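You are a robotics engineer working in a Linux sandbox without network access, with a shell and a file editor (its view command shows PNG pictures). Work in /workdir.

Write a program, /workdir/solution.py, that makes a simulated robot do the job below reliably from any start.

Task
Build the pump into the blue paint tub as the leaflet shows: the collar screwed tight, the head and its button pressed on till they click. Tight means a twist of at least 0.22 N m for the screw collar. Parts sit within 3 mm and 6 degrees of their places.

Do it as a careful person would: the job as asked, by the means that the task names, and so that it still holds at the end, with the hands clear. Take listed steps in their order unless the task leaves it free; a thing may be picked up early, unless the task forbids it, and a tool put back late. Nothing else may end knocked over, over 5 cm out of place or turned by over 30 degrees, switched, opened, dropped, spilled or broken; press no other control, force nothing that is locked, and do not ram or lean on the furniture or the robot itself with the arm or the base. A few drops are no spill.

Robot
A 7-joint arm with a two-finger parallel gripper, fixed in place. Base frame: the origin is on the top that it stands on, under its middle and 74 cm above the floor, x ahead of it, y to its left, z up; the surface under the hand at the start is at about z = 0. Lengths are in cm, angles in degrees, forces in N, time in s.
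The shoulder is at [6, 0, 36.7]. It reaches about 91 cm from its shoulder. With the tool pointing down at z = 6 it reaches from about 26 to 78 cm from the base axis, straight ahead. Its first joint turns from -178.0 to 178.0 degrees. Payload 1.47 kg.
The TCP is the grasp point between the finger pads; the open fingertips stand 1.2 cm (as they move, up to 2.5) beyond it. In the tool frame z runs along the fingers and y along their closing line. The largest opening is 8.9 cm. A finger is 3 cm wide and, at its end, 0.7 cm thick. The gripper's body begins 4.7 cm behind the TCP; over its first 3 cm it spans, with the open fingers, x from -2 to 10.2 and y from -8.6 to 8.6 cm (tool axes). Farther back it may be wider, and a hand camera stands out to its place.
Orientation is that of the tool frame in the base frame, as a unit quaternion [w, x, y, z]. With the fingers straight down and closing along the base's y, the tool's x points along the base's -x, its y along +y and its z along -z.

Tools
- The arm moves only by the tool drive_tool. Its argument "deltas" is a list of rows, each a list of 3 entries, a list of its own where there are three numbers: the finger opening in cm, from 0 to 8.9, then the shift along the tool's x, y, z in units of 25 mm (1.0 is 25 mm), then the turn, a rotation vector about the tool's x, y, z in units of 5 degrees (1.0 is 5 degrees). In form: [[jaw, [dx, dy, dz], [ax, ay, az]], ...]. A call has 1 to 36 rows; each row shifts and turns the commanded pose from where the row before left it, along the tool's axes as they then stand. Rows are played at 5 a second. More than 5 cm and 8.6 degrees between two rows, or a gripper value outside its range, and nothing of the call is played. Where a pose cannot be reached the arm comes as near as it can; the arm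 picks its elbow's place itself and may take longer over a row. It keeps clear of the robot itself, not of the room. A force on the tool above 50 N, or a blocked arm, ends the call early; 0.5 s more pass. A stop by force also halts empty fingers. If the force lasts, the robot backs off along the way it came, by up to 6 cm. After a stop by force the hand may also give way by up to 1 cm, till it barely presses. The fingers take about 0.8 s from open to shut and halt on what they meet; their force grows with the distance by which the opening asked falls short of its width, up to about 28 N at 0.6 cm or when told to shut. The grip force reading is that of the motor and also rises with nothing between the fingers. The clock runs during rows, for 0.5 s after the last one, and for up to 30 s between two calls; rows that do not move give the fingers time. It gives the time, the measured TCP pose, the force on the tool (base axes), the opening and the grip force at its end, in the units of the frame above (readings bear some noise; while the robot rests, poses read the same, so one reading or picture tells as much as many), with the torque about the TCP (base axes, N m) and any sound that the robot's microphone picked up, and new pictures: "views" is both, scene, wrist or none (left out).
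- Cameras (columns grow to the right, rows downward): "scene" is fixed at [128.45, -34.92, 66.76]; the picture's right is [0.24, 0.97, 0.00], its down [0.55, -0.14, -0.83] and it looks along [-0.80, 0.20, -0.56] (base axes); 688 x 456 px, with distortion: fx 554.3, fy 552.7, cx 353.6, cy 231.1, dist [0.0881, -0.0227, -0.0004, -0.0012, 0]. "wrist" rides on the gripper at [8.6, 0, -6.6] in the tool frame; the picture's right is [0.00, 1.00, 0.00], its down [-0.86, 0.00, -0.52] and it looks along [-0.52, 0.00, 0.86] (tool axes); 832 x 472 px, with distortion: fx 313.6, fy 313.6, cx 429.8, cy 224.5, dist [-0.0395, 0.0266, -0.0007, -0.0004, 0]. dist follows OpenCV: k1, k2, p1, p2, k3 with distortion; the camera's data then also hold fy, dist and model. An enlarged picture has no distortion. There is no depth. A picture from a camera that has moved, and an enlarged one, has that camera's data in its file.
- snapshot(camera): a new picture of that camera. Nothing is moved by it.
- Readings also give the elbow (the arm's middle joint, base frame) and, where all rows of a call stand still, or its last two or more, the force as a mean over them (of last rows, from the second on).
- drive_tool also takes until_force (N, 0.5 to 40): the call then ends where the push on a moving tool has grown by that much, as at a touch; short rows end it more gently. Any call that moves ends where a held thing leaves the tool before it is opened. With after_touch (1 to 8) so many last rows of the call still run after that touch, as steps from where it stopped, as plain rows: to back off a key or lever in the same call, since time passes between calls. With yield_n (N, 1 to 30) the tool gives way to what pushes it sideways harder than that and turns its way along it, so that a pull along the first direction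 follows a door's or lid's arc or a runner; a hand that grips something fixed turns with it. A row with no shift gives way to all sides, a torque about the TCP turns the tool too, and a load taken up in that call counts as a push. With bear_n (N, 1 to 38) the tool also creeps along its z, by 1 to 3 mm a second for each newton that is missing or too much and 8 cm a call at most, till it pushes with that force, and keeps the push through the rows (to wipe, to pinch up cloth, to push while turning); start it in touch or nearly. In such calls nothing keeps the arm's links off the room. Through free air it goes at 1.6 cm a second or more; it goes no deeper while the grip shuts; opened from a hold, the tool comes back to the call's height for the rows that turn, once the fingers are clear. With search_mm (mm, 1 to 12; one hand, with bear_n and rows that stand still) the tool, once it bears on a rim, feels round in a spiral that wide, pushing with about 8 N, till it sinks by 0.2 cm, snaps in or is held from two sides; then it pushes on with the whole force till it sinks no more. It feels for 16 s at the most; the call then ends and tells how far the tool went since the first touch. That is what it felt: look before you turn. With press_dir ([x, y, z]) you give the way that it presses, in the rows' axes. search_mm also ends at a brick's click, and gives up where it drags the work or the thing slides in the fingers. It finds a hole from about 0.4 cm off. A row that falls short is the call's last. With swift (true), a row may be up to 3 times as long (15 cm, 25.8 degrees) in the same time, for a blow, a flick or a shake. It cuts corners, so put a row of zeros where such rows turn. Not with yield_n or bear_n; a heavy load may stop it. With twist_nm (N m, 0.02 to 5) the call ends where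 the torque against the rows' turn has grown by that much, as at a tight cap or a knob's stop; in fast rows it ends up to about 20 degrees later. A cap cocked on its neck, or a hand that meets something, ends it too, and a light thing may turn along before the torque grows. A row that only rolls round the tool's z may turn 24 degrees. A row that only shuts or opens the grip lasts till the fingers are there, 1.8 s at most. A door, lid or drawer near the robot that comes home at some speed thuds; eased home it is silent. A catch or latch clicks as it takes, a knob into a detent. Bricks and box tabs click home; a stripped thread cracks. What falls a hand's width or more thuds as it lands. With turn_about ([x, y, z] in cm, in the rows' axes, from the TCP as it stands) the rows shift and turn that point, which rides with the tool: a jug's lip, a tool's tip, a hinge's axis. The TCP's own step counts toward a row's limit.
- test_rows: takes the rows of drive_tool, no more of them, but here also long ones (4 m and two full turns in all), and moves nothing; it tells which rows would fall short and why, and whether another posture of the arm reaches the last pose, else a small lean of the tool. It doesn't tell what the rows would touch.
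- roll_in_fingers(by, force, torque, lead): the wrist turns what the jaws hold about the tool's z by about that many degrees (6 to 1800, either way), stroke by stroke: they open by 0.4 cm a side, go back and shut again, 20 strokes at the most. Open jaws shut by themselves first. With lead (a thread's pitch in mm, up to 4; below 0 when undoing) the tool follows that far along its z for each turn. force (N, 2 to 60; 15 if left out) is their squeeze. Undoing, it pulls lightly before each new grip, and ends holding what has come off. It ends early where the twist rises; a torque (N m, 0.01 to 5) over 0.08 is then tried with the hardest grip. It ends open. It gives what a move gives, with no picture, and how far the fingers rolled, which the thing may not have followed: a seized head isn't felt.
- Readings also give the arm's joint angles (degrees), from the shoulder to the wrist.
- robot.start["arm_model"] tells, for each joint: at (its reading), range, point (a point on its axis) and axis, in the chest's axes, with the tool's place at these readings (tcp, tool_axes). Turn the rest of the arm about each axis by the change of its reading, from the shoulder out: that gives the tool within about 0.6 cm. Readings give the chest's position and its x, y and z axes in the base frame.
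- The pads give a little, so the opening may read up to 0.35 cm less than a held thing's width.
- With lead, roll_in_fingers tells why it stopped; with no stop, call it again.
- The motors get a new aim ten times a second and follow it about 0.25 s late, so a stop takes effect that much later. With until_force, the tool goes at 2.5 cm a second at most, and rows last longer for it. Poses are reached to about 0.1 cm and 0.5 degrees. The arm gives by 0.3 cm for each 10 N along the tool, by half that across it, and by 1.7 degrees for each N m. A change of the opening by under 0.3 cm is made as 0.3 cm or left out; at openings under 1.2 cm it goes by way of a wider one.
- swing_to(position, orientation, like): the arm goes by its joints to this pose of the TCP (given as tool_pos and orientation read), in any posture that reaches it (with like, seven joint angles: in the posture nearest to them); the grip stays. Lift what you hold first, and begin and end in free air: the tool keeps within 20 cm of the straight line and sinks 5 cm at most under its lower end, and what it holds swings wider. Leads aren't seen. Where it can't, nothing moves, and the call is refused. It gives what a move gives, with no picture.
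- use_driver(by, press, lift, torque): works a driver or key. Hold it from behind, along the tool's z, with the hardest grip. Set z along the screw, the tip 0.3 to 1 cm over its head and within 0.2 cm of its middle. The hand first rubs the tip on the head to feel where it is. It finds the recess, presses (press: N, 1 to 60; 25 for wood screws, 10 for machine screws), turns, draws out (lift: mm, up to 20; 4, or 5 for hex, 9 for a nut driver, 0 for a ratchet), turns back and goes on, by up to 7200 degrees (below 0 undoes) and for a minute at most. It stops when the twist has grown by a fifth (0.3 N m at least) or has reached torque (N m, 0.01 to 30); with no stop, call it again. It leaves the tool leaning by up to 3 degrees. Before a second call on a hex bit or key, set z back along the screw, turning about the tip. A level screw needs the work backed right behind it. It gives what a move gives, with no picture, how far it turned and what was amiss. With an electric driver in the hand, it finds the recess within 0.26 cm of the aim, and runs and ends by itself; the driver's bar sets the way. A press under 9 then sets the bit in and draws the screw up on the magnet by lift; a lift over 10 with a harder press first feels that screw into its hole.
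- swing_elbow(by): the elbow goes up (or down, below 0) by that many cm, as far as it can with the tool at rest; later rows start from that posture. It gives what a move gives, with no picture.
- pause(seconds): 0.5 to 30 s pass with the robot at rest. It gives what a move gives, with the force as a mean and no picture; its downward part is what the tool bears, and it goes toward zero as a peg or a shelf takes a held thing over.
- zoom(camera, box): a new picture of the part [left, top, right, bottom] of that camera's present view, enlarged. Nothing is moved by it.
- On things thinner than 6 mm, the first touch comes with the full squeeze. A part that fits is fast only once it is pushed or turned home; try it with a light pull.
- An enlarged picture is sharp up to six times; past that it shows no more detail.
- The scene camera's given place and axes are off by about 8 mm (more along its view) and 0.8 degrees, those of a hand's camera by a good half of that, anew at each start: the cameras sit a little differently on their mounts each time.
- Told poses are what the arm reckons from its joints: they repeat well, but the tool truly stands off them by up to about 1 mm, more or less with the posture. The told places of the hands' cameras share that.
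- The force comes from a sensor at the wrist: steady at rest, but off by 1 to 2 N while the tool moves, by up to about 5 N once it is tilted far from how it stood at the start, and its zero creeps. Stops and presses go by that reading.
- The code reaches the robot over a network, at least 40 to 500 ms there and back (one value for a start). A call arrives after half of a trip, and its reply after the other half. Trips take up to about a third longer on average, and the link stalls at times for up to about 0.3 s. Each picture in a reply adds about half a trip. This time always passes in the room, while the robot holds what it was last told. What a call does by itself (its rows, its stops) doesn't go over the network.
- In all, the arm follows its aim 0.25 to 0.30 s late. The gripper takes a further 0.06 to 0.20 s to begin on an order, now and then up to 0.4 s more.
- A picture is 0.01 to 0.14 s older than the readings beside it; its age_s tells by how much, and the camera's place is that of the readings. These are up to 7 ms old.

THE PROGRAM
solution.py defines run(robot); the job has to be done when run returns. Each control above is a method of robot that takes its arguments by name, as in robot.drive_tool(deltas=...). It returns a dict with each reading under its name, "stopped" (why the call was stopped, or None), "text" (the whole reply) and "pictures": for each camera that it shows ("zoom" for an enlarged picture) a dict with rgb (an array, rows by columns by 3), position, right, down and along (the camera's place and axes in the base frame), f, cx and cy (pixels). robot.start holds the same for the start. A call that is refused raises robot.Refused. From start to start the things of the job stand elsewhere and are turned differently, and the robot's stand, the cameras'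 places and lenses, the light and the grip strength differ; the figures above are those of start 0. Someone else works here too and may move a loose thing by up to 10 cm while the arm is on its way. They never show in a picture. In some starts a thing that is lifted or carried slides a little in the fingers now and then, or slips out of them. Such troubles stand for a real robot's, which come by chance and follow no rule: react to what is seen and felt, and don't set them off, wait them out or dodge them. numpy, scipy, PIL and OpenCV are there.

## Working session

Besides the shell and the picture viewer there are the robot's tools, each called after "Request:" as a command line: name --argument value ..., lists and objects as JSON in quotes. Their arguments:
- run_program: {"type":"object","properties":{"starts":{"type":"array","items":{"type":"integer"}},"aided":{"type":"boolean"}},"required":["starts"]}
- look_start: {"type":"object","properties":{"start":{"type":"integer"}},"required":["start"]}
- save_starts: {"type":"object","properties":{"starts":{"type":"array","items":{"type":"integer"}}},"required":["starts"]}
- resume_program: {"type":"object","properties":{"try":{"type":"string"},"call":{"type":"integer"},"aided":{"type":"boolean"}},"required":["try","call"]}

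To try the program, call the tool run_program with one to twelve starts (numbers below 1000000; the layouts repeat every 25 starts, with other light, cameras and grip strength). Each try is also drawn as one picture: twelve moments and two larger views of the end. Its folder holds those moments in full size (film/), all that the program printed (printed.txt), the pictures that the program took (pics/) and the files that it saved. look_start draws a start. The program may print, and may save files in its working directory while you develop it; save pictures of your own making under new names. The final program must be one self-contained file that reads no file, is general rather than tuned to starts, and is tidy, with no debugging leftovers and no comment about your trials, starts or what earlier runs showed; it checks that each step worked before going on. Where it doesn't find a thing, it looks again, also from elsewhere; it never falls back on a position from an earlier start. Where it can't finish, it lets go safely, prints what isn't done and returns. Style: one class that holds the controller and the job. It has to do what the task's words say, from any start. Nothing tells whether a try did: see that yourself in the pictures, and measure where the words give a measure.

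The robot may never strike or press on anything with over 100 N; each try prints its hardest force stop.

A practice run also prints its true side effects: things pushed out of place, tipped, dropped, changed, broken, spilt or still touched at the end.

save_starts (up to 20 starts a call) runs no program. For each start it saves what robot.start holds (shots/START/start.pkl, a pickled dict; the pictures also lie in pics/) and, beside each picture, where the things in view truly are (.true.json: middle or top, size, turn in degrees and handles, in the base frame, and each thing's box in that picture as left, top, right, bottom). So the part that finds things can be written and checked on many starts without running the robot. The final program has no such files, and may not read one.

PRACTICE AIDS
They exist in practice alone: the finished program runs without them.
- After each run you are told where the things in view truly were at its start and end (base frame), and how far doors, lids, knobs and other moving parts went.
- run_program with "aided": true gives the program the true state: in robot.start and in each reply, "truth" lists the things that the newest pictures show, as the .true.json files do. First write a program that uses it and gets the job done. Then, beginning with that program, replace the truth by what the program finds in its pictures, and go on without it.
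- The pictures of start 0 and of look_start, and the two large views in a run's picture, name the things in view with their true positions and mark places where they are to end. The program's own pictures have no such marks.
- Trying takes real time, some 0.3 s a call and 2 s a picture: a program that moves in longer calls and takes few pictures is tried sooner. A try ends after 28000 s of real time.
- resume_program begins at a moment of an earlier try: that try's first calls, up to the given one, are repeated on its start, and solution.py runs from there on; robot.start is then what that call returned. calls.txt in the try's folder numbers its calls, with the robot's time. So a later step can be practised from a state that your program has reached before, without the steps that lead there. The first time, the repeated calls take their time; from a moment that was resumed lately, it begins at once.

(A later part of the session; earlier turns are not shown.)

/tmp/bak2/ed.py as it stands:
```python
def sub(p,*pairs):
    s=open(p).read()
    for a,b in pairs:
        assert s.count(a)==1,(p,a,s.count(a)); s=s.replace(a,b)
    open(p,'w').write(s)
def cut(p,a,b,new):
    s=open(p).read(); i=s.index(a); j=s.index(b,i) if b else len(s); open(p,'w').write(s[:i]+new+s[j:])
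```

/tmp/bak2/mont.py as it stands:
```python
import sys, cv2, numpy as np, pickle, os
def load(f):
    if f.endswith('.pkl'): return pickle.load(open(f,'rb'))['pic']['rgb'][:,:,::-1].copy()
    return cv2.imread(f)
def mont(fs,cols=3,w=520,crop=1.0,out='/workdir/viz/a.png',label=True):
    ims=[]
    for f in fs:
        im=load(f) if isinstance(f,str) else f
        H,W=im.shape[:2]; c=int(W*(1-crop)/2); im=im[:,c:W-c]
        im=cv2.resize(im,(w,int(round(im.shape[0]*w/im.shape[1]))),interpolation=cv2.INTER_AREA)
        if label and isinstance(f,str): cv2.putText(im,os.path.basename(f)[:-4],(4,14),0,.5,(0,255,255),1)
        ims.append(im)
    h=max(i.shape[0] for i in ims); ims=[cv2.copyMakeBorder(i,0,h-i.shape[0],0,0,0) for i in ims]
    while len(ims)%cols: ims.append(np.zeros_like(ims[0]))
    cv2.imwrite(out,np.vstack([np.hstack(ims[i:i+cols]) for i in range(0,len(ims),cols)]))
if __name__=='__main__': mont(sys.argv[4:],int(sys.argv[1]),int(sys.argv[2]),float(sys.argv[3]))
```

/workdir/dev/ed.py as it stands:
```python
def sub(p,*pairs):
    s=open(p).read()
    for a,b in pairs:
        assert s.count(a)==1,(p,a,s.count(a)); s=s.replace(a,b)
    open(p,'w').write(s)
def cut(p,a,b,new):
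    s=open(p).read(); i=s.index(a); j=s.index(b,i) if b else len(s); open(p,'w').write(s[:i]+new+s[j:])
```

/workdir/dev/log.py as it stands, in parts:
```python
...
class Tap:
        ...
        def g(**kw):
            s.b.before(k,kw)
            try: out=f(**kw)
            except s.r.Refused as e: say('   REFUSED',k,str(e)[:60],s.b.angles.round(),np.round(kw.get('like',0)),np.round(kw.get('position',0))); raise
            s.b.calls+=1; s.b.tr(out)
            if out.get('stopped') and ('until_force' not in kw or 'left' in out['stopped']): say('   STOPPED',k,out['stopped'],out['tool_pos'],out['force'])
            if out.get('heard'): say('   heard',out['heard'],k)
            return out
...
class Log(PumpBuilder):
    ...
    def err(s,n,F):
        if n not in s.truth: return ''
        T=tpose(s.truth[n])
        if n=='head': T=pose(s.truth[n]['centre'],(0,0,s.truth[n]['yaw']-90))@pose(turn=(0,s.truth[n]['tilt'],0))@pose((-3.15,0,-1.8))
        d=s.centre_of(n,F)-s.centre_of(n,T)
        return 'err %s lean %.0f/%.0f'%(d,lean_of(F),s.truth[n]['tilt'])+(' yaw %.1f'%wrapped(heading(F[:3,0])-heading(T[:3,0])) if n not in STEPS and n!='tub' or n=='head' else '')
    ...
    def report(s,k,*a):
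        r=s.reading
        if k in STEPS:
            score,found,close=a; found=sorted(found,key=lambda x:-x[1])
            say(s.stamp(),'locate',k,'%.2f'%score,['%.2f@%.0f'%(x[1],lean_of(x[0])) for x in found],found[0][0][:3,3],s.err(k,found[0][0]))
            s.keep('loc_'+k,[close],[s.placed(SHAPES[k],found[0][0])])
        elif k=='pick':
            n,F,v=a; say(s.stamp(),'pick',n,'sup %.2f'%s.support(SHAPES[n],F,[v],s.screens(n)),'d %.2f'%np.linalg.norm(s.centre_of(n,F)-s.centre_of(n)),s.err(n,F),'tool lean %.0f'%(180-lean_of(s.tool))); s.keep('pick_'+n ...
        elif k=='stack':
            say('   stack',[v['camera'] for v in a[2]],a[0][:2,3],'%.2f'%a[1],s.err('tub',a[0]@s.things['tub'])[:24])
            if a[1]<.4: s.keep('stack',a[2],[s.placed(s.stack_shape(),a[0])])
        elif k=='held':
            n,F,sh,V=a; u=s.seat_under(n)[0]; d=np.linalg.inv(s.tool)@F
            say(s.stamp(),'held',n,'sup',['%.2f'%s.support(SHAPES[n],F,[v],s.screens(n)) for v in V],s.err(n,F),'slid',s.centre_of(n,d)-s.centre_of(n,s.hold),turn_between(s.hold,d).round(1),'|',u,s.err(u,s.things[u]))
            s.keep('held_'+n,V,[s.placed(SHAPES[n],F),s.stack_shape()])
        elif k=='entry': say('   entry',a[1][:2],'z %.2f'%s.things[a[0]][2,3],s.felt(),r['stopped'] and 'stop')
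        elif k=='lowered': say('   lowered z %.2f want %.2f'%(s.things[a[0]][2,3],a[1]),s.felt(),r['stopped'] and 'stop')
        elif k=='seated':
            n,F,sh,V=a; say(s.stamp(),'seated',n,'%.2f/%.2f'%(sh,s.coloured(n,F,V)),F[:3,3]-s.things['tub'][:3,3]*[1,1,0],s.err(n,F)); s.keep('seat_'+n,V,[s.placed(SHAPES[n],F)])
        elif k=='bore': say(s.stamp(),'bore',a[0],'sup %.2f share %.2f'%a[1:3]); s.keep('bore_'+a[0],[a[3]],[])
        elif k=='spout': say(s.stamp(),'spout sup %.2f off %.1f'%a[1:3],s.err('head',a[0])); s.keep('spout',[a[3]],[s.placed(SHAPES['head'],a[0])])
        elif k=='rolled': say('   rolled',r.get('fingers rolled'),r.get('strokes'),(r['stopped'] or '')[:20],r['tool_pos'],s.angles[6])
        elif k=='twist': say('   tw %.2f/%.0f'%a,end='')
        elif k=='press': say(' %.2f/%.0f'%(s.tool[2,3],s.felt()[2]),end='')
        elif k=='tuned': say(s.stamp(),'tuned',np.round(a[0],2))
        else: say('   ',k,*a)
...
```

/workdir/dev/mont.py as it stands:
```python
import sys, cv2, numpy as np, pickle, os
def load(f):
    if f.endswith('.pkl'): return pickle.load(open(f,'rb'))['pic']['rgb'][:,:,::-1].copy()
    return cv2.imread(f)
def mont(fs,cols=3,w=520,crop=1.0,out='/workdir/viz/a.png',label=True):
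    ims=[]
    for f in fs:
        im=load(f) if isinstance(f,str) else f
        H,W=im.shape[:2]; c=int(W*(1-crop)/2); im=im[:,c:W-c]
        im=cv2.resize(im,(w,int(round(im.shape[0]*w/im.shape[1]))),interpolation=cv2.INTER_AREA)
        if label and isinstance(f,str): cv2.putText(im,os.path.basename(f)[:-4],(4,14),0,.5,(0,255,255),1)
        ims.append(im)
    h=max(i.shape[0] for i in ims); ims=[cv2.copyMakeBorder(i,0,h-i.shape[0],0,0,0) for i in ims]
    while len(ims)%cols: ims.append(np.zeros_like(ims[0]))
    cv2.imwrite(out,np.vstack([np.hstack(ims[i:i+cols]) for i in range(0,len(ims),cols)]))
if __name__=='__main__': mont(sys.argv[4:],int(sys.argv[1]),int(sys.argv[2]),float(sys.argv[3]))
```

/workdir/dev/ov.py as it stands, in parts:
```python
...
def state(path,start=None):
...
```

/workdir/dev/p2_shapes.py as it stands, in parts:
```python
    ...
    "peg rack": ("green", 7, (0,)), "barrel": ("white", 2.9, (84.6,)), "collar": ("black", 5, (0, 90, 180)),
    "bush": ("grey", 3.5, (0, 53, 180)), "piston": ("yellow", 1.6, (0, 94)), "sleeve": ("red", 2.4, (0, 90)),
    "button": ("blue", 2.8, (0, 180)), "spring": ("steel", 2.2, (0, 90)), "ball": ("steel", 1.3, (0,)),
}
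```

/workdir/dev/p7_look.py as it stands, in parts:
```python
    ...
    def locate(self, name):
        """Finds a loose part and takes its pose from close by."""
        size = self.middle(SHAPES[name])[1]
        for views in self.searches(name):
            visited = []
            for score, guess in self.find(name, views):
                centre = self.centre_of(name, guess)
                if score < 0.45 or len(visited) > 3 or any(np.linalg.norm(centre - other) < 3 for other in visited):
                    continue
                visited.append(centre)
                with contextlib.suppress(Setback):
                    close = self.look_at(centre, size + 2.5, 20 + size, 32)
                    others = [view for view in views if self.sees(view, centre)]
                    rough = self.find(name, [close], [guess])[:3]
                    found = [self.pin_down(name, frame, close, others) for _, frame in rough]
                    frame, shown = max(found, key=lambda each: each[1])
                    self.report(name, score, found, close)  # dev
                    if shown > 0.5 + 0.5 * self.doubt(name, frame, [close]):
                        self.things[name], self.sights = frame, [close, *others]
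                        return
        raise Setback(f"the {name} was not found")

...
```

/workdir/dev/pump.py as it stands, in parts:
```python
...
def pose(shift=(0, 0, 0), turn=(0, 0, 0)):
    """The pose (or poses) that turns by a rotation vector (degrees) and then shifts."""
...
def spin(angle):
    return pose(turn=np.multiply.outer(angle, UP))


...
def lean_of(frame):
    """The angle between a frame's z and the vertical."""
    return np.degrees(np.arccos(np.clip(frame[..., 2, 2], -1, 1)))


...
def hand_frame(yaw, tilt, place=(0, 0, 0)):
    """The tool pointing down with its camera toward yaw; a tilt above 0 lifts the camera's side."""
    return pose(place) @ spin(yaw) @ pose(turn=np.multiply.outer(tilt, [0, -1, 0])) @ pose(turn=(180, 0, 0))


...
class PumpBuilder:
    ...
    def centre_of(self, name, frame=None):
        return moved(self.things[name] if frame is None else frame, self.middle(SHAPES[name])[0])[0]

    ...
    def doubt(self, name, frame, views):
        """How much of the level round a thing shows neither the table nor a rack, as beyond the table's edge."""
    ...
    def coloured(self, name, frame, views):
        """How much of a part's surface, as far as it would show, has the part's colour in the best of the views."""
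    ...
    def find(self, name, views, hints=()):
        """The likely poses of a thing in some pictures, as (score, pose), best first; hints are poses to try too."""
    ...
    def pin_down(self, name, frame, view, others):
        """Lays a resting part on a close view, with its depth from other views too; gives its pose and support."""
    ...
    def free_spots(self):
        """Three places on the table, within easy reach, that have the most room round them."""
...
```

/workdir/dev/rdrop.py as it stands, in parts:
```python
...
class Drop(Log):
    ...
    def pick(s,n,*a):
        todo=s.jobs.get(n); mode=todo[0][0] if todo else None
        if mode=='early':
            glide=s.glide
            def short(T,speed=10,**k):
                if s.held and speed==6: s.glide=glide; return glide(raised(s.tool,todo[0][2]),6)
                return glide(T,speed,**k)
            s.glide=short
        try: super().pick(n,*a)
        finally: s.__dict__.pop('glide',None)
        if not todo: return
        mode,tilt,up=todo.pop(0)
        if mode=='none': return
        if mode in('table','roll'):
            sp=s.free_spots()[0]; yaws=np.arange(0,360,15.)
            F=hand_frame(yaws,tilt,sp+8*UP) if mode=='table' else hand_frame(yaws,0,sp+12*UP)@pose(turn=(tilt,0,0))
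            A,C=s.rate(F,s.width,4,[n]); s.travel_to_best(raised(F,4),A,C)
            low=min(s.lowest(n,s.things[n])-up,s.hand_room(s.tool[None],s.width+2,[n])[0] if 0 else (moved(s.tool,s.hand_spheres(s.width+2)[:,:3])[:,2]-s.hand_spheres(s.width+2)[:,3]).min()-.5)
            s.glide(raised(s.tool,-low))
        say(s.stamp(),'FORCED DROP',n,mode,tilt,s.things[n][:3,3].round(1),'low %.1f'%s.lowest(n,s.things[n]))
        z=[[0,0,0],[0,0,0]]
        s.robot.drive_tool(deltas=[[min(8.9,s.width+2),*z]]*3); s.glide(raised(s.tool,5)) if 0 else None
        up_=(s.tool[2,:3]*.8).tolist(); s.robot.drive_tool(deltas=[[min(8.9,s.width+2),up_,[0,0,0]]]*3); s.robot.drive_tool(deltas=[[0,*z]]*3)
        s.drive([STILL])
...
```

```bash
cd /workdir/dev && python - <<'E'
from ed import *
sub('p2_shapes.py',('''    "bush": ("grey", 3.5, (0, 53, 180)), "piston": ("yellow", 1.6, (0, 94)), "sleeve": ("red", 2.4, (0, 90)),
    "button": ("blue", 2.8, (0, 180)), "spring"''','''    "bush": ("grey", 3.5, (0, 53, 90, 180)), "piston": ("yellow", 1.6, (0, 94)), "sleeve": ("red", 2.4, (0, 90)),
    "button": ("blue", 2.8, (0, 52, 90, 180)), "spring"'''))
E
cat > t36.py <<'E'
from log import *
for n in sys.argv[1:]:
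  for f in sorted(glob.glob('/workdir/runs/026_*/v*_loc_%s.pkl'%n))[:5]+sorted(glob.glob('/workdir/runs/02[15]_*/v*_loc_%s.pkl'%n)+glob.glob('/workdir/runs/01[89]_*/v*_loc_%s.pkl'%n)):
    b,V,T=state(f); b.truth=T; t=time.time(); b.things.pop(n,None)
    rough=b.find(n,V)[:3]; found=sorted([b.pin_down(n,fr,V[0],[]) for _,fr in rough],key=lambda x:-x[1])
    if found: print(f[-33:],['%.2f@%.0f'%(x[1],lean_of(x[0])) for x in found],Log.err(b,n,found[0][0]),'%.1fs'%(time.time()-t))
    else: print(f,'none')
E
(OMP_NUM_THREADS=1 python t36.py button > /tmp/a.txt 2>&1 & OMP_NUM_THREADS=1 python t36.py bush > /tmp/b.txt 2>&1; wait); cat /tmp/a.txt /tmp/b.txt
```

```text
s/026_start58/v013_loc_button.pkl ['0.88@0', '0.55@180', '0.41@52'] err [-0.    0.17 -0.06] lean 0/0 1.1s
s/026_start58/v017_loc_button.pkl ['0.74@90', '0.62@87', '0.42@0'] err [ 0.01  0.11 -0.03] lean 90/90 1.1s
s/026_start58/v018_loc_button.pkl ['0.71@90', '0.52@49', '0.48@84'] err [-0.01  0.13 -0.05] lean 90/90 1.0s
s/026_start58/v019_loc_button.pkl ['0.74@90', '0.49@52', '0.28@180'] err [-0.01  0.15 -0.05] lean 90/90 1.0s
s/026_start58/v020_loc_button.pkl ['0.76@86', '0.64@90', '0.39@0'] err [ 0.09  0.19 -0.09] lean 86/90 1.0s
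s/019_start27/v061_loc_button.pkl ['0.84@0', '0.53@180', '0.47@53'] err [ 0.04 -0.14 -0.07] lean 0/0 1.0s
s/019_start38/v057_loc_button.pkl ['0.84@0', '0.45@180', '0.39@53'] err [ 0.04  0.1  -0.03] lean 0/0 1.0s
s/019_start40/v054_loc_button.pkl ['0.81@0', '0.47@52', '0.42@180'] err [ 0.15  0.06 -0.02] lean 0/0 1.0s
s/019_start41/v056_loc_button.pkl ['0.80@0', '0.51@180', '0.36@53'] err [-0.01 -0.03 -0.04] lean 0/0 1.1s
s/019_start42/v056_loc_button.pkl ['0.86@0', '0.54@180', '0.37@51'] err [-0.01  0.04 -0.04] lean 0/0 1.1s
s/019_start42/v060_loc_button.pkl ['0.82@0', '0.44@180', '0.43@53'] err [-0.1  -0.09 -0.03] lean 0/0 1.0s
s/019_start43/v054_loc_button.pkl ['0.85@0', '0.51@180', '0.29@54'] err [ 0.04 -0.05 -0.05] lean 0/0 1.0s
s/025_start54/v058_loc_button.pkl ['0.83@0', '0.46@180', '0.30@92'] err [ 0.14  0.03 -0.04] lean 0/0 1.0s
s/025_start56/v053_loc_button.pkl ['0.78@0', '0.42@180', '0.39@52'] err [ 0.04 -0.06 -0.01] lean 0/0 1.0s
s/025_start56/v057_loc_button.pkl ['0.80@0', '0.46@180', '0.34@53'] err [ 0.03 -0.   -0.01] lean 0/0 0.9s
s/025_start58/v054_loc_button.pkl ['0.86@0', '0.57@180', '0.49@52'] err [-0.02  0.17 -0.06] lean 0/0 1.0s
s/025_start61/v054_loc_button.pkl ['0.86@0', '0.51@180', '0.45@53'] err [-0.1  -0.1  -0.07] lean 0/0 1.0s
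s/025_start61/v058_loc_button.pkl ['0.84@0', '0.53@180', '0.41@51'] err [-0.06 -0.04 -0.06] lean 0/0 1.0s
s/025_start62/v055_loc_button.pkl ['0.89@0', '0.60@180', '0.37@51'] err [ 0.16 -0.04 -0.09] lean 0/0 0.9s
s/025_start64/v056_loc_button.pkl ['0.82@0', '0.46@180', '0.42@51'] err [-0.03 -0.1  -0.06] lean 0/0 0.9s
uns/018_start27/v051_loc_bush.pkl ['0.94@0', '0.44@55', '0.32@90'] err [ 0.01 -0.11 -0.  ] lean 0/0 1.1s
uns/018_start27/v058_loc_bush.pkl ['0.89@54', '0.18@92', '0.16@90'] err [ 0.06 -0.06  0.12] lean 54/54 1.4s
uns/018_start27/v062_loc_bush.pkl ['0.90@54', '0.32@84', '0.23@94'] err [ 0.02 -0.07  0.05] lean 54/54 1.3s
uns/018_start27/v065_loc_bush.pkl ['0.93@55', '0.22@92', '0.18@0'] err [ 0.07 -0.09  0.02] lean 55/55 1.3s
runs/018_start8/v052_loc_bush.pkl ['0.95@0', '0.32@53', '0.28@91'] err [0.04 0.07 0.02] lean 0/0 1.0s
runs/018_start8/v062_loc_bush.pkl ['0.57@90', '0.26@45', '0.06@90'] err [-59.64  55.21 -26.95] lean 90/4 1.0s
uns/019_start27/v035_loc_bush.pkl ['0.94@0', '0.41@54', '0.31@90'] err [-0.04 -0.1  -0.01] lean 0/0 1.1s
uns/019_start38/v027_loc_bush.pkl ['0.96@0', '0.31@92', '0.30@51'] err [0.06 0.16 0.06] lean 0/0 1.0s
uns/019_start40/v028_loc_bush.pkl ['0.96@0', '0.34@54', '0.30@90'] err [0.06 0.05 0.06] lean 0/0 1.0s
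uns/019_start41/v029_loc_bush.pkl ['0.96@0', '0.36@88', '0.32@53'] err [-0.2 -0.  -0. ] lean 0/0 1.0s
uns/019_start42/v030_loc_bush.pkl ['0.93@0', '0.37@53', '0.28@53'] err [-0.01 -0.01  0.03] lean 0/0 1.0s
uns/019_start43/v027_loc_bush.pkl ['0.96@0', '0.30@91', '0.28@52'] err [ 0.04 -0.1   0.01] lean 0/0 1.0s
uns/021_start29/v045_loc_bush.pkl ['0.95@0', '0.32@52', '0.29@91'] err [-0.04  0.17  0.04] lean 0/0 1.0s
uns/021_start29/v049_loc_bush.pkl ['0.95@0', '0.31@52', '0.29@90'] err [-0.01  0.21  0.  ] lean 0/0 1.0s
uns/021_start29/v053_loc_bush.pkl ['0.72@180', '0.36@0', '0.31@54'] err [-0.04  0.17  0.02] lean 180/180 1.0s
uns/021_start31/v051_loc_bush.pkl ['0.95@0', '0.35@54', '0.30@88'] err [-0.03 -0.05  0.01] lean 0/0 1.1s
uns/021_start31/v055_loc_bush.pkl ['0.74@180', '0.39@0', '0.33@55'] err [ 0.04 -0.06  0.04] lean 180/180 1.0s
uns/021_start31/v058_loc_bush.pkl ['0.95@0', '0.30@91', '0.28@89'] err [-0.    0.02  0.02] lean 0/0 1.1s
uns/021_start31/v062_loc_bush.pkl ['0.95@0', '0.34@50', '0.32@52'] err [ 0.04 -0.04  0.02] lean 0/0 0.9s
uns/021_start33/v052_loc_bush.pkl ['0.95@0', '0.32@51', '0.29@90'] err [0.   0.05 0.04] lean 0/0 1.1s
uns/021_start33/v057_loc_bush.pkl ['0.81@180', '0.36@0', '0.32@90'] err [-2.03 -4.65 -6.07] lean 180/0 1.0s
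uns/021_start33/v060_loc_bush.pkl ['0.93@0', '0.29@92', '0.28@51'] err [-0.03  0.07  0.07] lean 0/0 0.9s
uns/021_start37/v048_loc_bush.pkl ['0.94@0', '0.35@52', '0.31@51'] err [-0.01 -0.01  0.05] lean 0/0 0.9s
uns/021_start37/v053_loc_bush.pkl ['0.96@0', '0.33@50', '0.31@53'] err [-0.01  0.05  0.06] lean 0/0 0.9s
uns/021_start39/v060_loc_bush.pkl ['0.95@0', '0.30@52', '0.28@90'] err [-0.03  0.08  0.04] lean 0/0 0.9s
uns/021_start39/v064_loc_bush.pkl ['0.78@180', '0.35@0', '0.29@91'] err [-0.02  0.1   0.06] lean 180/180 1.0s
uns/021_start39/v067_loc_bush.pkl ['0.93@0', '0.29@91', '0.28@51'] err [ 0.02 -0.    0.03] lean 0/0 0.9s
uns/025_start54/v031_loc_bush.pkl ['0.94@0', '0.34@52', '0.30@90'] err [ 0.17 -0.04  0.05] lean 0/0 0.9s
uns/025_start56/v027_loc_bush.pkl ['0.96@0', '0.34@51', '0.32@90'] err [0.06 0.   0.08] lean 0/0 0.9s
uns/025_start58/v027_loc_bush.pkl ['0.95@0', '0.28@180', '0.27@52'] err [ 0.05  0.03 -0.  ] lean 0/0 0.9s
uns/025_start61/v027_loc_bush.pkl ['0.94@0', '0.35@52', '0.30@52'] err [-0.04 -0.01 -0.02] lean 0/0 1.0s
uns/025_start62/v027_loc_bush.pkl ['0.95@0', '0.33@53', '0.29@54'] err [ 0.22 -0.11  0.02] lean 0/0 1.0s
uns/025_start64/v027_loc_bush.pkl ['0.95@0', '0.32@93', '0.31@52'] err [-0.08 -0.02  0.  ] lean 0/0 1.0s
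```

```bash
cd /workdir && python dev/mont.py 2 600 1 runs/018_start8/v062_loc_bush_0.jpg runs/026_start58/v017_loc_button_0.jpg; ls runs/026_start58/v016*; cat > dev/cfg.json <<'E'
{"pkl":"/workdir/runs/025_start58/v046_begin_head.pkl","steps":["head","button","spout"],"jobs":{"head":[["roll",110,1]],"button":[["roll",75,4]]}}
E
python - <<'E'
import sys; sys.path.insert(0,'/workdir/dev')
from ed import *
sub('/workdir/dev/rdrop.py',("""        if mode in('table','roll'):
            sp=s.free_spots()[0]; yaws=np.arange(0,360,15.)
            F=hand_frame(yaws,tilt,sp+8*UP) if mode=='table' else hand_frame(yaws,0,sp+12*UP)@pose(turn=(tilt,0,0))
""","""        if mode in('table','roll','side'):
            sp=s.free_spots()[0]; yaws=np.arange(0,360,15.)
            F=hand_frame(yaws,tilt,sp+8*UP) if mode=='table' else hand_frame(yaws,0,sp+12*UP)@pose(turn=(tilt,0,0))
            if mode=='side': F=hand_frame(yaws,80,sp+12*UP)@spin(tilt)
"""))
E
```

```text
runs/026_start58/v016_begin_button.pkl
```

View /workdir/viz/a.png

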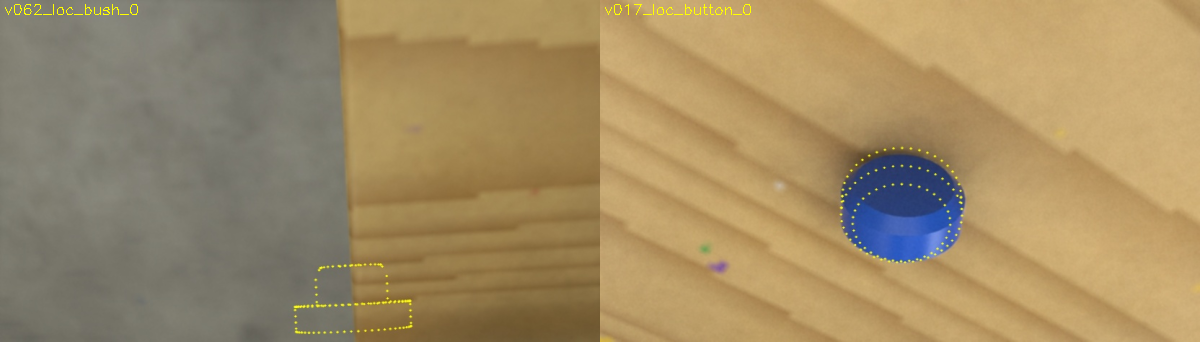

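```bash
cd /workdir/dev && cat > t37.py <<'E'
from log import *
for n in sys.argv[1:]:
  good,bad=[],[]
  for f in sorted(glob.glob('/workdir/runs/02[156]_*/v*_loc_%s.pkl'%n)+glob.glob('/workdir/runs/01[89]_*/v*_loc_%s.pkl'%n)):
    b,V,T=state(f); b.truth=T; b.things.pop(n,None)
    rough=b.find(n,V)[:3]; found=sorted([b.pin_down(n,fr,V[0],[]) for _,fr in rough],key=lambda x:-x[1])
    if not found: continue
    F,s=found[0]; c=b.coloured(n,F,V); d=b.doubt(n,F,V)
    near=np.linalg.norm(b.centre_of(n,F)[:2]-np.array(T[n]['centre'][:2]))<(1.5 if n!='head' else 2.5)
    (good if near else bad).append((round(c,2),round(s,2),round(d,2),f[-36:-4].split('_loc')[0][-16:]))
  print(n,len(good),'lowest colour',sorted(good)[:4],'\n    lowest sup',sorted(g[1] for g in good)[:5],'\n    bad',[x for x in bad if x[1]>.4],flush=True)
E
(OMP_NUM_THREADS=1 python t37.py barrel ball spring piston > /tmp/a.txt 2>&1 & OMP_NUM_THREADS=1 python t37.py bush collar sleeve head button > /tmp/b.txt 2>&1; wait); cat /tmp/a.txt /tmp/b.txt | sed 's/np.float[0-9]*//g'
```

```text
barrel 43 lowest colour [((0.67), 0.88, 0.0, '021_start39/v003'), ((0.7), 0.88, 0.0, '021_start29/v003'), ((0.72), 0.81, 0.0, '019_start27/v006'), ((0.73), 0.58, 0.0, '021_start33/v007')] 
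    lowest sup [0.54, 0.58, 0.58, 0.58, 0.8] 
    bad []
ball 28 lowest colour [((0.5), 0.86, 0.0, '/018_start6/v009'), ((0.51), 0.83, 0.0, '021_start31/v017'), ((0.51), 0.86, 0.0, '025_start56/v009'), ((0.52), 0.8, 0.0, '021_start33/v013')] 
    lowest sup [0.71, 0.75, 0.76, 0.77, 0.79] 
    bad [((0.94), 0.61, 0.0, '/018_start6/v020'), ((0.85), 0.44, (0.06), '/018_start6/v034'), ((0.91), 0.59, (0.05), '/018_start6/v036'), ((0.96), 0.49, (0.03), '/018_start6/v045'), ((0.95), 0.61, (0.03), '/018_start6/v048'), ((0.94), 0.52, (0.05), '/018_start6/v056'), ((0.98), 0.44, (0.39), '/018_start6/v058'), ((0.94), 0.63, (0.03), '/018_start6/v059'), ((0.96), 0.43, (0.05), '/018_start6/v063'), ((0.99), 0.41, (0.5), '/018_start6/v064'), ((0.93), 0.59, (0.05), '/018_start6/v065'), ((0.93), 0.55, (0.05), '/018_start6/v069'), ((0.95), 0.63, (0.03), '/018_start6/v071'), ((1.0), 0.47, (0.22), '/018_start7/v033'), ((1.0), 0.47, (0.22), '/018_start7/v044'), ((0.99), 0.42, (0.03), '/018_start7/v047')]
spring 44 lowest colour [((0.23), 0.72, 0.0, '021_start33/v027'), ((0.25), 0.73, 0.0, '021_start33/v031'), ((0.31), 0.71, 0.0, '021_start33/v035'), ((0.37), 0.76, 0.0, '021_start29/v028')] 
    lowest sup [0.61, 0.63, 0.66, 0.66, 0.67] 
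    bad []
piston 28 lowest colour [((0.82), 0.91, 0.0, '019_start41/v021'), ((0.84), 0.84, 0.0, '021_start31/v042'), ((0.84), 0.96, 0.0, '019_start42/v024'), ((0.85), 0.83, 0.0, '021_start31/v037')] 
    lowest sup [0.73, 0.79, 0.8, 0.81, 0.82] 
    bad []
bush 31 lowest colour [((0.47), 0.94, 0.0, '025_start54/v031'), ((0.47), 0.95, 0.0, '021_start29/v045'), ((0.49), 0.95, 0.0, '025_start64/v027'), ((0.51), 0.96, 0.0, '019_start43/v027')] 
    lowest sup [0.72, 0.74, 0.78, 0.89, 0.9] 
    bad [((0.65), 0.57, (0.39), '/018_start8/v062'), ((0.78), 0.81, 0.0, '021_start33/v057')]
collar 22 lowest colour [((0.63), 0.93, 0.0, '025_start61/v033'), ((0.95), 0.88, 0.0, '019_start43/v034'), ((0.97), 0.88, 0.0, '019_start40/v034'), ((0.97), 0.88, 0.0, '019_start41/v036')] 
    lowest sup [0.87, 0.88, 0.88, 0.88, 0.88] 
    bad []
sleeve 20 lowest colour [((0.91), 0.95, 0.0, '021_start33/v077'), ((0.92), 0.95, 0.0, '019_start41/v043'), ((0.93), 0.84, 0.0, '019_start38/v044'), ((0.93), 0.95, 0.0, '021_start31/v079')] 
    lowest sup [0.82, 0.84, 0.94, 0.94, 0.94] 
    bad [((0.95), 0.83, 0.0, '021_start39/v088')]
head 39 lowest colour [((0.58), 0.88, 0.0, '021_start39/v107'), ((0.59), 0.86, 0.0, '021_start39/v113'), ((0.59), 0.88, 0.0, '021_start39/v110'), ((0.59), 0.9, 0.0, '021_start39/v116')] 
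    lowest sup [0.71, 0.74, 0.74, 0.74, 0.75] 
    bad []
button 40 lowest colour [((0.54), 0.71, 0.0, '026_start58/v029'), ((0.54), 0.72, 0.0, '026_start58/v034'), ((0.54), 0.72, 0.0, '026_start58/v039'), ((0.54), 0.72, 0.0, '026_start58/v044')] 
    lowest sup [0.48, 0.71, 0.71, 0.72, 0.72] 
    bad []
```

```bash
cd /workdir; python dev/mont.py 3 530 1 runs/018_start6/v020_loc_ball_0.jpg runs/018_start6/v036_loc_ball_0.jpg runs/018_start6/v059_loc_ball_0.jpg runs/021_start33/v007_loc_barrel_0.jpg runs/018_start7/v033_loc_ball_0.jpg runs/018_start7/v047_loc_ball_0.jpg; grep -h 'locate barrel' runs/02[15]_*/log.txt runs/019_*/log.txt | cut -c1-170
```

```text
[46|92|159|v3] locate barrel 1.32 ['0.88@85', '0.87@85', '0.29@87'] [29.92 25.37  0.83] err [-0.06  0.19 -0.01] lean 85/85
[71|129|198|v7] locate barrel 0.90 ['0.91@85', '0.91@85', '0.33@89'] [28.33 26.44  0.87] err [-0.13  0.16  0.02] lean 85/85
[43|85|167|v3] locate barrel 1.28 ['0.87@85', '0.27@87'] [40.46 42.62  0.87] err [0.   0.01 0.03] lean 85/85
[67|117|205|v7] locate barrel 1.23 ['0.87@85', '0.87@85', '0.26@85'] [40.33 43.12  0.87] err [ 0.09 -0.07  0.03] lean 85/85
[41|76|131|v3] locate barrel 1.21 ['0.81@90', '0.81@90'] [38.46  1.61  2.28] err [-0.03  0.06 -0.02] lean 90/90
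[65|112|175|v7] locate barrel 1.20 ['0.88@91', '0.58@87', '0.39@91'] [39.41  2.95  2.46] err [0.05 0.13 0.02] lean 91/91
[41|81|152|v3] locate barrel 1.31 ['0.85@84', '0.33@86'] [31.25 12.32  0.7 ] err [-0.   -0.09 -0.1 ] lean 84/85
[71|124|202|v7] locate barrel 1.16 ['0.83@84', '0.83@84'] [29.82  9.51  0.77] err [-0.01 -0.05 -0.03] lean 84/85
[83|148|227|v11] locate barrel 1.27 ['0.81@84', '0.31@87'] [29.78  9.5   0.59] err [-0.01 -0.07 -0.12] lean 84/85
[93|166|246|v15] locate barrel 1.27 ['0.86@84', '0.85@84'] [29.79  9.5   0.64] err [-0.01 -0.07 -0.12] lean 84/85
[105|189|269|v19] locate barrel 1.29 ['0.83@84'] [29.79  9.49  0.61] err [-0.01 -0.08 -0.12] lean 84/85
[115|206|287|v23] locate barrel 1.30 ['0.85@84'] [29.81  9.48  0.64] err [ 0.   -0.08 -0.12] lean 84/85
[127|229|311|v27] locate barrel 1.28 ['0.85@84', '0.34@90'] [29.81  9.5   0.64] err [ 0.01 -0.07 -0.12] lean 84/85
[42|87|148|v3] locate barrel 1.26 ['0.89@85', '0.27@86'] [38.75 -2.36  0.88] err [-0.02  0.04  0.04] lean 85/85
[65|122|188|v7] locate barrel 1.30 ['0.89@85', '0.89@85', '0.26@88'] [38.85 -2.12  0.86] err [-0.03  0.05  0.02] lean 85/85
[45|88|153|v3] locate barrel 1.29 ['0.88@85', '0.88@85'] [58.51 19.13  0.95] err [0.01 0.01 0.05] lean 85/85
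[77|130|200|v8] locate barrel 1.31 ['0.91@84', '0.17@81'] [56.22 24.09  0.9 ] err [-0.01  0.06  0.08] lean 84/85
[44|88|148|v3] locate barrel 1.32 ['0.86@84', '0.26@88'] [30.08 25.24  0.84] err [0.16 0.05 0.01] lean 84/85
[44|96|154|v3] locate barrel 1.30 ['0.85@85', '0.84@85'] [40.49 42.53  0.92] err [ 0.06 -0.01  0.06] lean 85/85
[38|63|88|v3] locate barrel 1.27 ['0.92@90', '0.91@90', '0.42@93'] [38.43  1.62  2.24] err [ 0.01  0.06 -0.06] lean 90/90
[41|85|134|v3] locate barrel 1.29 ['0.84@85', '0.36@88'] [31.07 12.3   0.82] err [-0.06 -0.17 -0.02] lean 85/85
[45|83|132|v3] locate barrel 1.31 ['0.89@85', '0.22@90'] [38.9  -2.46  0.73] err [ 0.13 -0.06 -0.12] lean 85/85
[49|103|149|v3] locate barrel 1.32 ['0.90@85', '0.17@81', '0.14@86'] [58.59 19.12  0.91] err [-0.01 -0.06  0.02] lean 85/85
[41|84|132|v3] locate barrel 1.27 ['0.88@84'] [41.66 40.49  0.72] err [ 0.06 -0.12 -0.08] lean 84/85
[67|130|185|v6] locate barrel 1.29 ['0.85@84'] [56.13  0.96  0.74] err [ 0.04 -0.1  -0.06] lean 84/85
[41|91|135|v3] locate barrel 1.32 ['0.94@84', '0.94@84', '0.18@83'] [57.83 17.47  0.84] err [0.05 0.08 0.02] lean 84/85
[45|82|129|v3] locate barrel 1.36 ['0.92@80'] [ 39.74 -11.49   0.61] err [0.03 0.07 0.11] lean 80/80
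[45|93|149|v3] locate barrel 1.27 ['0.79@84', '0.26@82'] [ 8.24 36.62  0.76] err [-0.15 -0.14 -0.06] lean 84/85
[48|114|168|v3] locate barrel 1.32 ['0.84@85', '0.83@85', '0.27@89'] [30.34 10.78  0.91] err [-0.08 -0.03  0.03] lean 85/85
[75|164|226|v6] locate barrel 1.27 ['0.80@84', '0.13@87', '0.12@88'] [71.23  4.1   0.86] err [-0.1  -0.12  0.02] lean 84/85
[46|89|144|v3] locate barrel 1.30 ['0.95@84', '0.95@85', '0.22@94'] [24.88 46.01  0.82] err [ 0.12 -0.08 -0.01] lean 84/85
```

View /workdir/viz/a.png

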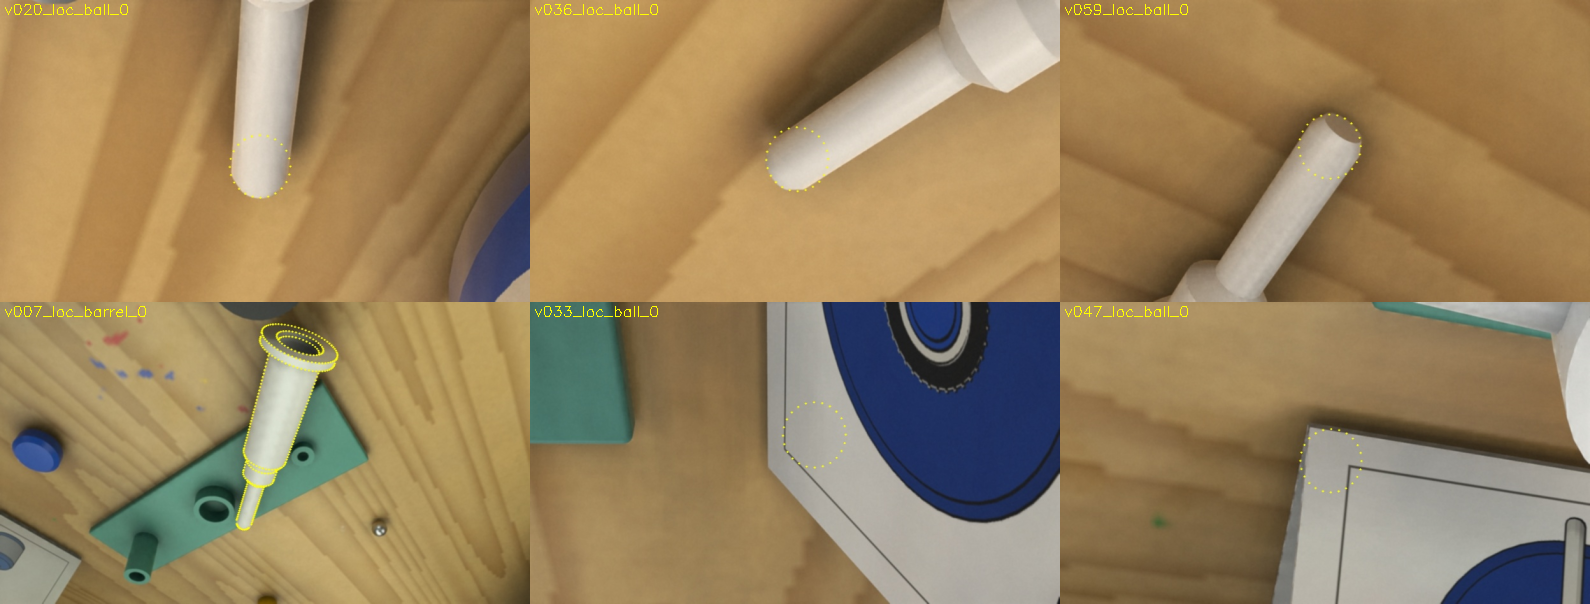

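```bash
cd /workdir/dev && python - <<'E'
from ed import *
sub('p7_look.py',("if shown > 0.5 + 0.5 * self.doubt(name, frame, [close]):","if shown > 0.55 + 0.5 * self.doubt(name, frame, [close]):"))
E
cat > cfg.json <<'E'
{"pkl":"/workdir/runs/025_start58/v046_begin_head.pkl","steps":["head","button","spout"],"jobs":{"head":[["table",80,2]],"button":[["roll",75,4]]}}
E
```

```text
(no output)
```

Request:
resume_program --try "025_start58" --call 411 --aided true

```text
start 58: the program ran to its end; ended at 1036 s after 294 calls; force stops 0; side effects: none; picture: runs/027_start58/film.png
truly, at the start (base frame, cm): blue paint tub middle [57.1, -16.8, 7.5], turned 38.0 degrees; pump barrel middle [37.3, -5.3, 2.3], turned -10.0 degrees; valve ball middle [27.6, 3.1, 0.7], turned -41.0 degrees; pump spring middle [70.3, -25.2, 2.8], turned 26.0 degrees; pump piston middle [35.0, 16.6, 4.3], turned 88.0 degrees; guide bush middle [73.2, -36.5, 1.0], turned -25.0 degrees; lock sleeve middle [61.1, -5.1, 1.3], turned 73.0 degrees; screw collar middle [40.9, -14.7, 1.5], turned -37.0 degrees; pump head middle [76.2, -23.2, 5.6], turned 47.0 degrees; blue button middle [54.2, -0.6, 0.9], turned 57.0 degrees; well rack middle [41.7, 2.1, 2.4], turned -45.0 degrees; peg rack middle [68.4, -26.8, 2.7], turned -43.0 degrees
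truly, at the end (base frame, cm): blue paint tub middle [57.2, -16.8, 7.5], turned 32.0 degrees; lock sleeve middle [57.3, -16.8, 17.9], turned -90.0 degrees; screw collar middle [57.2, -16.8, 15.1], turned 112.0 degrees; pump head middle [59.0, -19.4, 21.4], turned 33.0 degrees; blue button middle [57.3, -16.7, 23.4], turned -81.0 degrees; leaflet middle [75.5, 4.7, 13.3], turned -43.0 degrees; peg rack middle [68.3, -26.8, 2.7], turned -43.0 degrees; well rack middle [41.7, 2.1, 2.4], turned -45.0 degrees
[39|678|53|v5] setback: the head slipped in the fingers or out of them
[177|877|444|v19] setback: the button slipped in the fingers or out of them
[293|1036|721|v30] spout True
[293|1036|721|v30] DONE
```

```bash
cd /workdir; cut -c1-230 runs/027_start58/log.txt | grep -v 'stack \['
```

```text
[1|620|1|v1] == head
[10|630|10|v2] label -58.0 err -0.0
[16|640|21|v2] locate head 1.33 ['0.89@2', '0.26@3', '0.23@91'] [ 73.89 -20.87   3.85] err [ 0.05  0.13 -0.08] lean 2/3 yaw 0.0
   plan head direct  lean 10 [-0.04  0.01  3.65] 0.6s
[20|648|27|v4] pick head sup 0.89 d 0.06 err [ 0.01  0.12 -0.04] lean 3/3 yaw 0.1 tool lean 7
   REFUSED swing_to it found no way there; nothing moved [-15.  58.  -1.  61.  -6.  56.  46.] [ -70.   59.   -0.   67.   39.  123. -154.] [ 35. -35.  22.]
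[35|672|49|v5] FORCED DROP head table 80 [ 36.3 -30.2   4.3] low 3.1
[39|678|53|v5] !! setback: the head slipped in the fingers or out of them
[40|680|54|v5] == head
[50|692|66|v6] label -57.8 err 0.2
[56|701|77|v6] locate head 1.18 ['0.86@90', '0.38@178'] [ 34.52 -29.71   1.91] err [-0.    0.01  0.04] lean 90/90 yaw -89.4
   plan head direct  NONE 0.1s
   plan head REGRASP  lean 50 [-0.46 -1.73  4.46] 0.8s
[60|710|85|v8] pick head sup 0.87 d 0.04 err [0.   0.04 0.04] lean 90/90 yaw -89.7 tool lean 40
[83|746|125|v9] locate head 1.33 ['0.88@1', '0.88@1', '0.37@176'] [ 38.88 -35.32   0.01] err [ 0.03  0.05 -0.02] lean 1/0 yaw -0.1
   plan head direct  lean 0 [ 0.   -0.    3.42] 0.6s
[87|754|133|v11] pick head sup 0.89 d 0.03 err [ 0.01  0.03 -0.02] lean 0/0 yaw 0.0 tool lean 1
[106|779|172|v12] held head sup ['0.84', '0.47'] err [0.02 0.05 0.01] lean 0/1 yaw -0.2 slid [-0.01 -0.05 -0.01] [-0. -0.  0.] | piston err [0.06 0.1  0.03] lean 0/0
 24.07/3 24.04/4 24.00/5 23.97/7 23.95/8 23.90/9 23.88/11 23.82/12 23.48/9   entry [0. 0.] z 20.12 [-0.7  0.2  8.7] None
 23.48/10 23.48/11 23.45/14 23.45/15 23.45/17 23.43/18 23.41/19 23.42/21 23.41/22 23.39/23 23.37/25 23.33/26 23.32/28 23.31/29 23.28/30   heard snap drive_tool
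 22.77/24   lowered z 19.41 want 20.10 [-1.1  0.5 23.8] None
[144|830|393|v13] seated head 0.83/0.89 [-0.11 -0.02 19.6 ] err [ 0.01  0.11 -0.01] lean 2/2 yaw 0.3
[146|830|395|v14] seated head 0.83/0.89 [-0.11 -0.02 19.6 ] err [ 0.01  0.11 -0.  ] lean 2/2 yaw 0.2
[146|830|395|v15] == button
[153|840|406|v16] locate button 1.37 ['0.87@0', '0.55@180', '0.30@50'] [54.17 -0.46 -0.  ] err [-0.03  0.14 -0.05] lean 0/0
   plan button direct  lean 0 [0.   0.   3.28] 0.3s
[157|846|412|v18] pick button sup 0.87 d 0.04 err [-0.05  0.12 -0.03] lean 0/0 tool lean 0
[173|871|440|v19] FORCED DROP button roll 75 [ 36.3 -30.5   5.3] low 4.0
[177|877|444|v19] !! setback: the button slipped in the fingers or out of them
[178|879|445|v19] == button
[185|888|457|v20] locate button 1.27 ['0.74@180', '0.63@0', '0.45@51'] [ 37.65 -25.29   1.69] err [-0.05  0.11 -0.06] lean 180/180
   plan button direct  NONE 0.0s
   plan button REGRASP  lean 120 [-0.31  1.14 -1.04] 2.1s
[190|898|468|v22] pick button sup 0.64 d 0.16 err [ 0.1   0.11 -0.06] lean 180/180 tool lean 60
[212|934|507|v23] locate button 1.40 ['0.87@0', '0.54@180', '0.35@50'] [39.94 22.64  0.02] err [-0.06  0.14 -0.03] lean 0/0
   plan button direct  lean 0 [0.   0.   3.28] 0.3s
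[216|940|513|v25] pick button sup 0.93 d 0.09 err [ 0.01  0.07 -0.04] lean 0/0 tool lean 0
[235|964|539|v26] held button sup ['0.85', '0.31'] err [ 0.   -0.02  0.01] lean 1/1 slid [-0.   -0.09 -0.07] [-0.  0. -0.] | head err [ 0.01  0.09 -0.01] lean 2/2 yaw 0.2
   entry [0. 0.] z 22.79 [-0.3 -0.3  2.6] None
   lowered z 22.79 want 22.67 [-0.3 -0.3  2.6] None
[251|982|579|v27] seated button 0.87/0.95 [-0.01  0.03 22.64] err [-0.01  0.12 -0.11] lean 2/2
 26.89/2 26.88/4 26.88/5 26.85/8 26.84/10 26.83/11 26.80/12 26.79/14 26.78/14 26.78/16 26.76/18   heard snap drive_tool
 26.68/19[280|1018|702|v28] seated button 0.87/0.95 [-0.09 -0.02 22.52] err [-0.02  0.08 -0.03] lean 1/0
[290|1032|716|v29] label -58.0 err 0.0
[293|1036|721|v29] spout sup 0.87 off -1.4 err [-0.01  0.13 -0.08] lean 2/0 yaw 0.4
[293|1036|721|v30] !! spout True
[293|1036|721|v30] !! DONE
```

```bash
cd /workdir && cat solution.py | head -5 && ls dev | head -100 && ls runs | tail -20 && wc -l dev/p[0-9]*_*.py
```

```text
import sys; sys.path.insert(0,'/workdir/dev'); from rdrop import run
__pycache__
aid.py
bak1
bak2
bak3
build.py
cfg.json
d1.py
d2.py
drop.py
e1.py
e2.py
e3.py
e4.py
ed.py
final.py
final_out.py
final_v1.py
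final_v2.py
fit0.py
flt.py
gv.py
hd.py
kin0.py
lib.py
log.py
mont.py
mounts.pkl
ov.py
p0_head.py
p1_geo.py
p2_shapes.py
p3_class.py
p4_arm.py
p5_see.py
p5_spot.py
p6_plan.py
p7_look.py
p8_job.py
pr1.py
pr2.py
pump.py
rdrop.py
survey0.py
sv.py
t1.py
t10.py
t11.py
t12.py
t13.py
t14.py
t15.py
t16.py
t17.py
t18.py
t19.py
t2.py
t20.py
t21.py
t22.py
t23.py
t24.py
t25.py
t26.py
t27.py
t28.py
t29.py
t3.py
t30.py
t31.py
t32.py
t33.py
t34.py
t35.py
t36.py
t37.py
t4.py
t5.py
t6.py
t7.py
t8.py
t9.py
019_start43
020_start42
021_start29
021_start31
021_start33
021_start36
021_start37
021_start39
022_start25
022_start26
023_start0
024_start29
025_start54
025_start56
025_start58
025_start61
025_start62
025_start64
026_start58
027_start58
   14 dev/p0_head.py
   64 dev/p1_geo.py
  120 dev/p2_shapes.py
   28 dev/p3_class.py
  218 dev/p4_arm.py
  272 dev/p5_see.py
  208 dev/p5_spot.py
  180 dev/p6_plan.py
  301 dev/p7_look.py
  377 dev/p8_job.py
 1782 total
```

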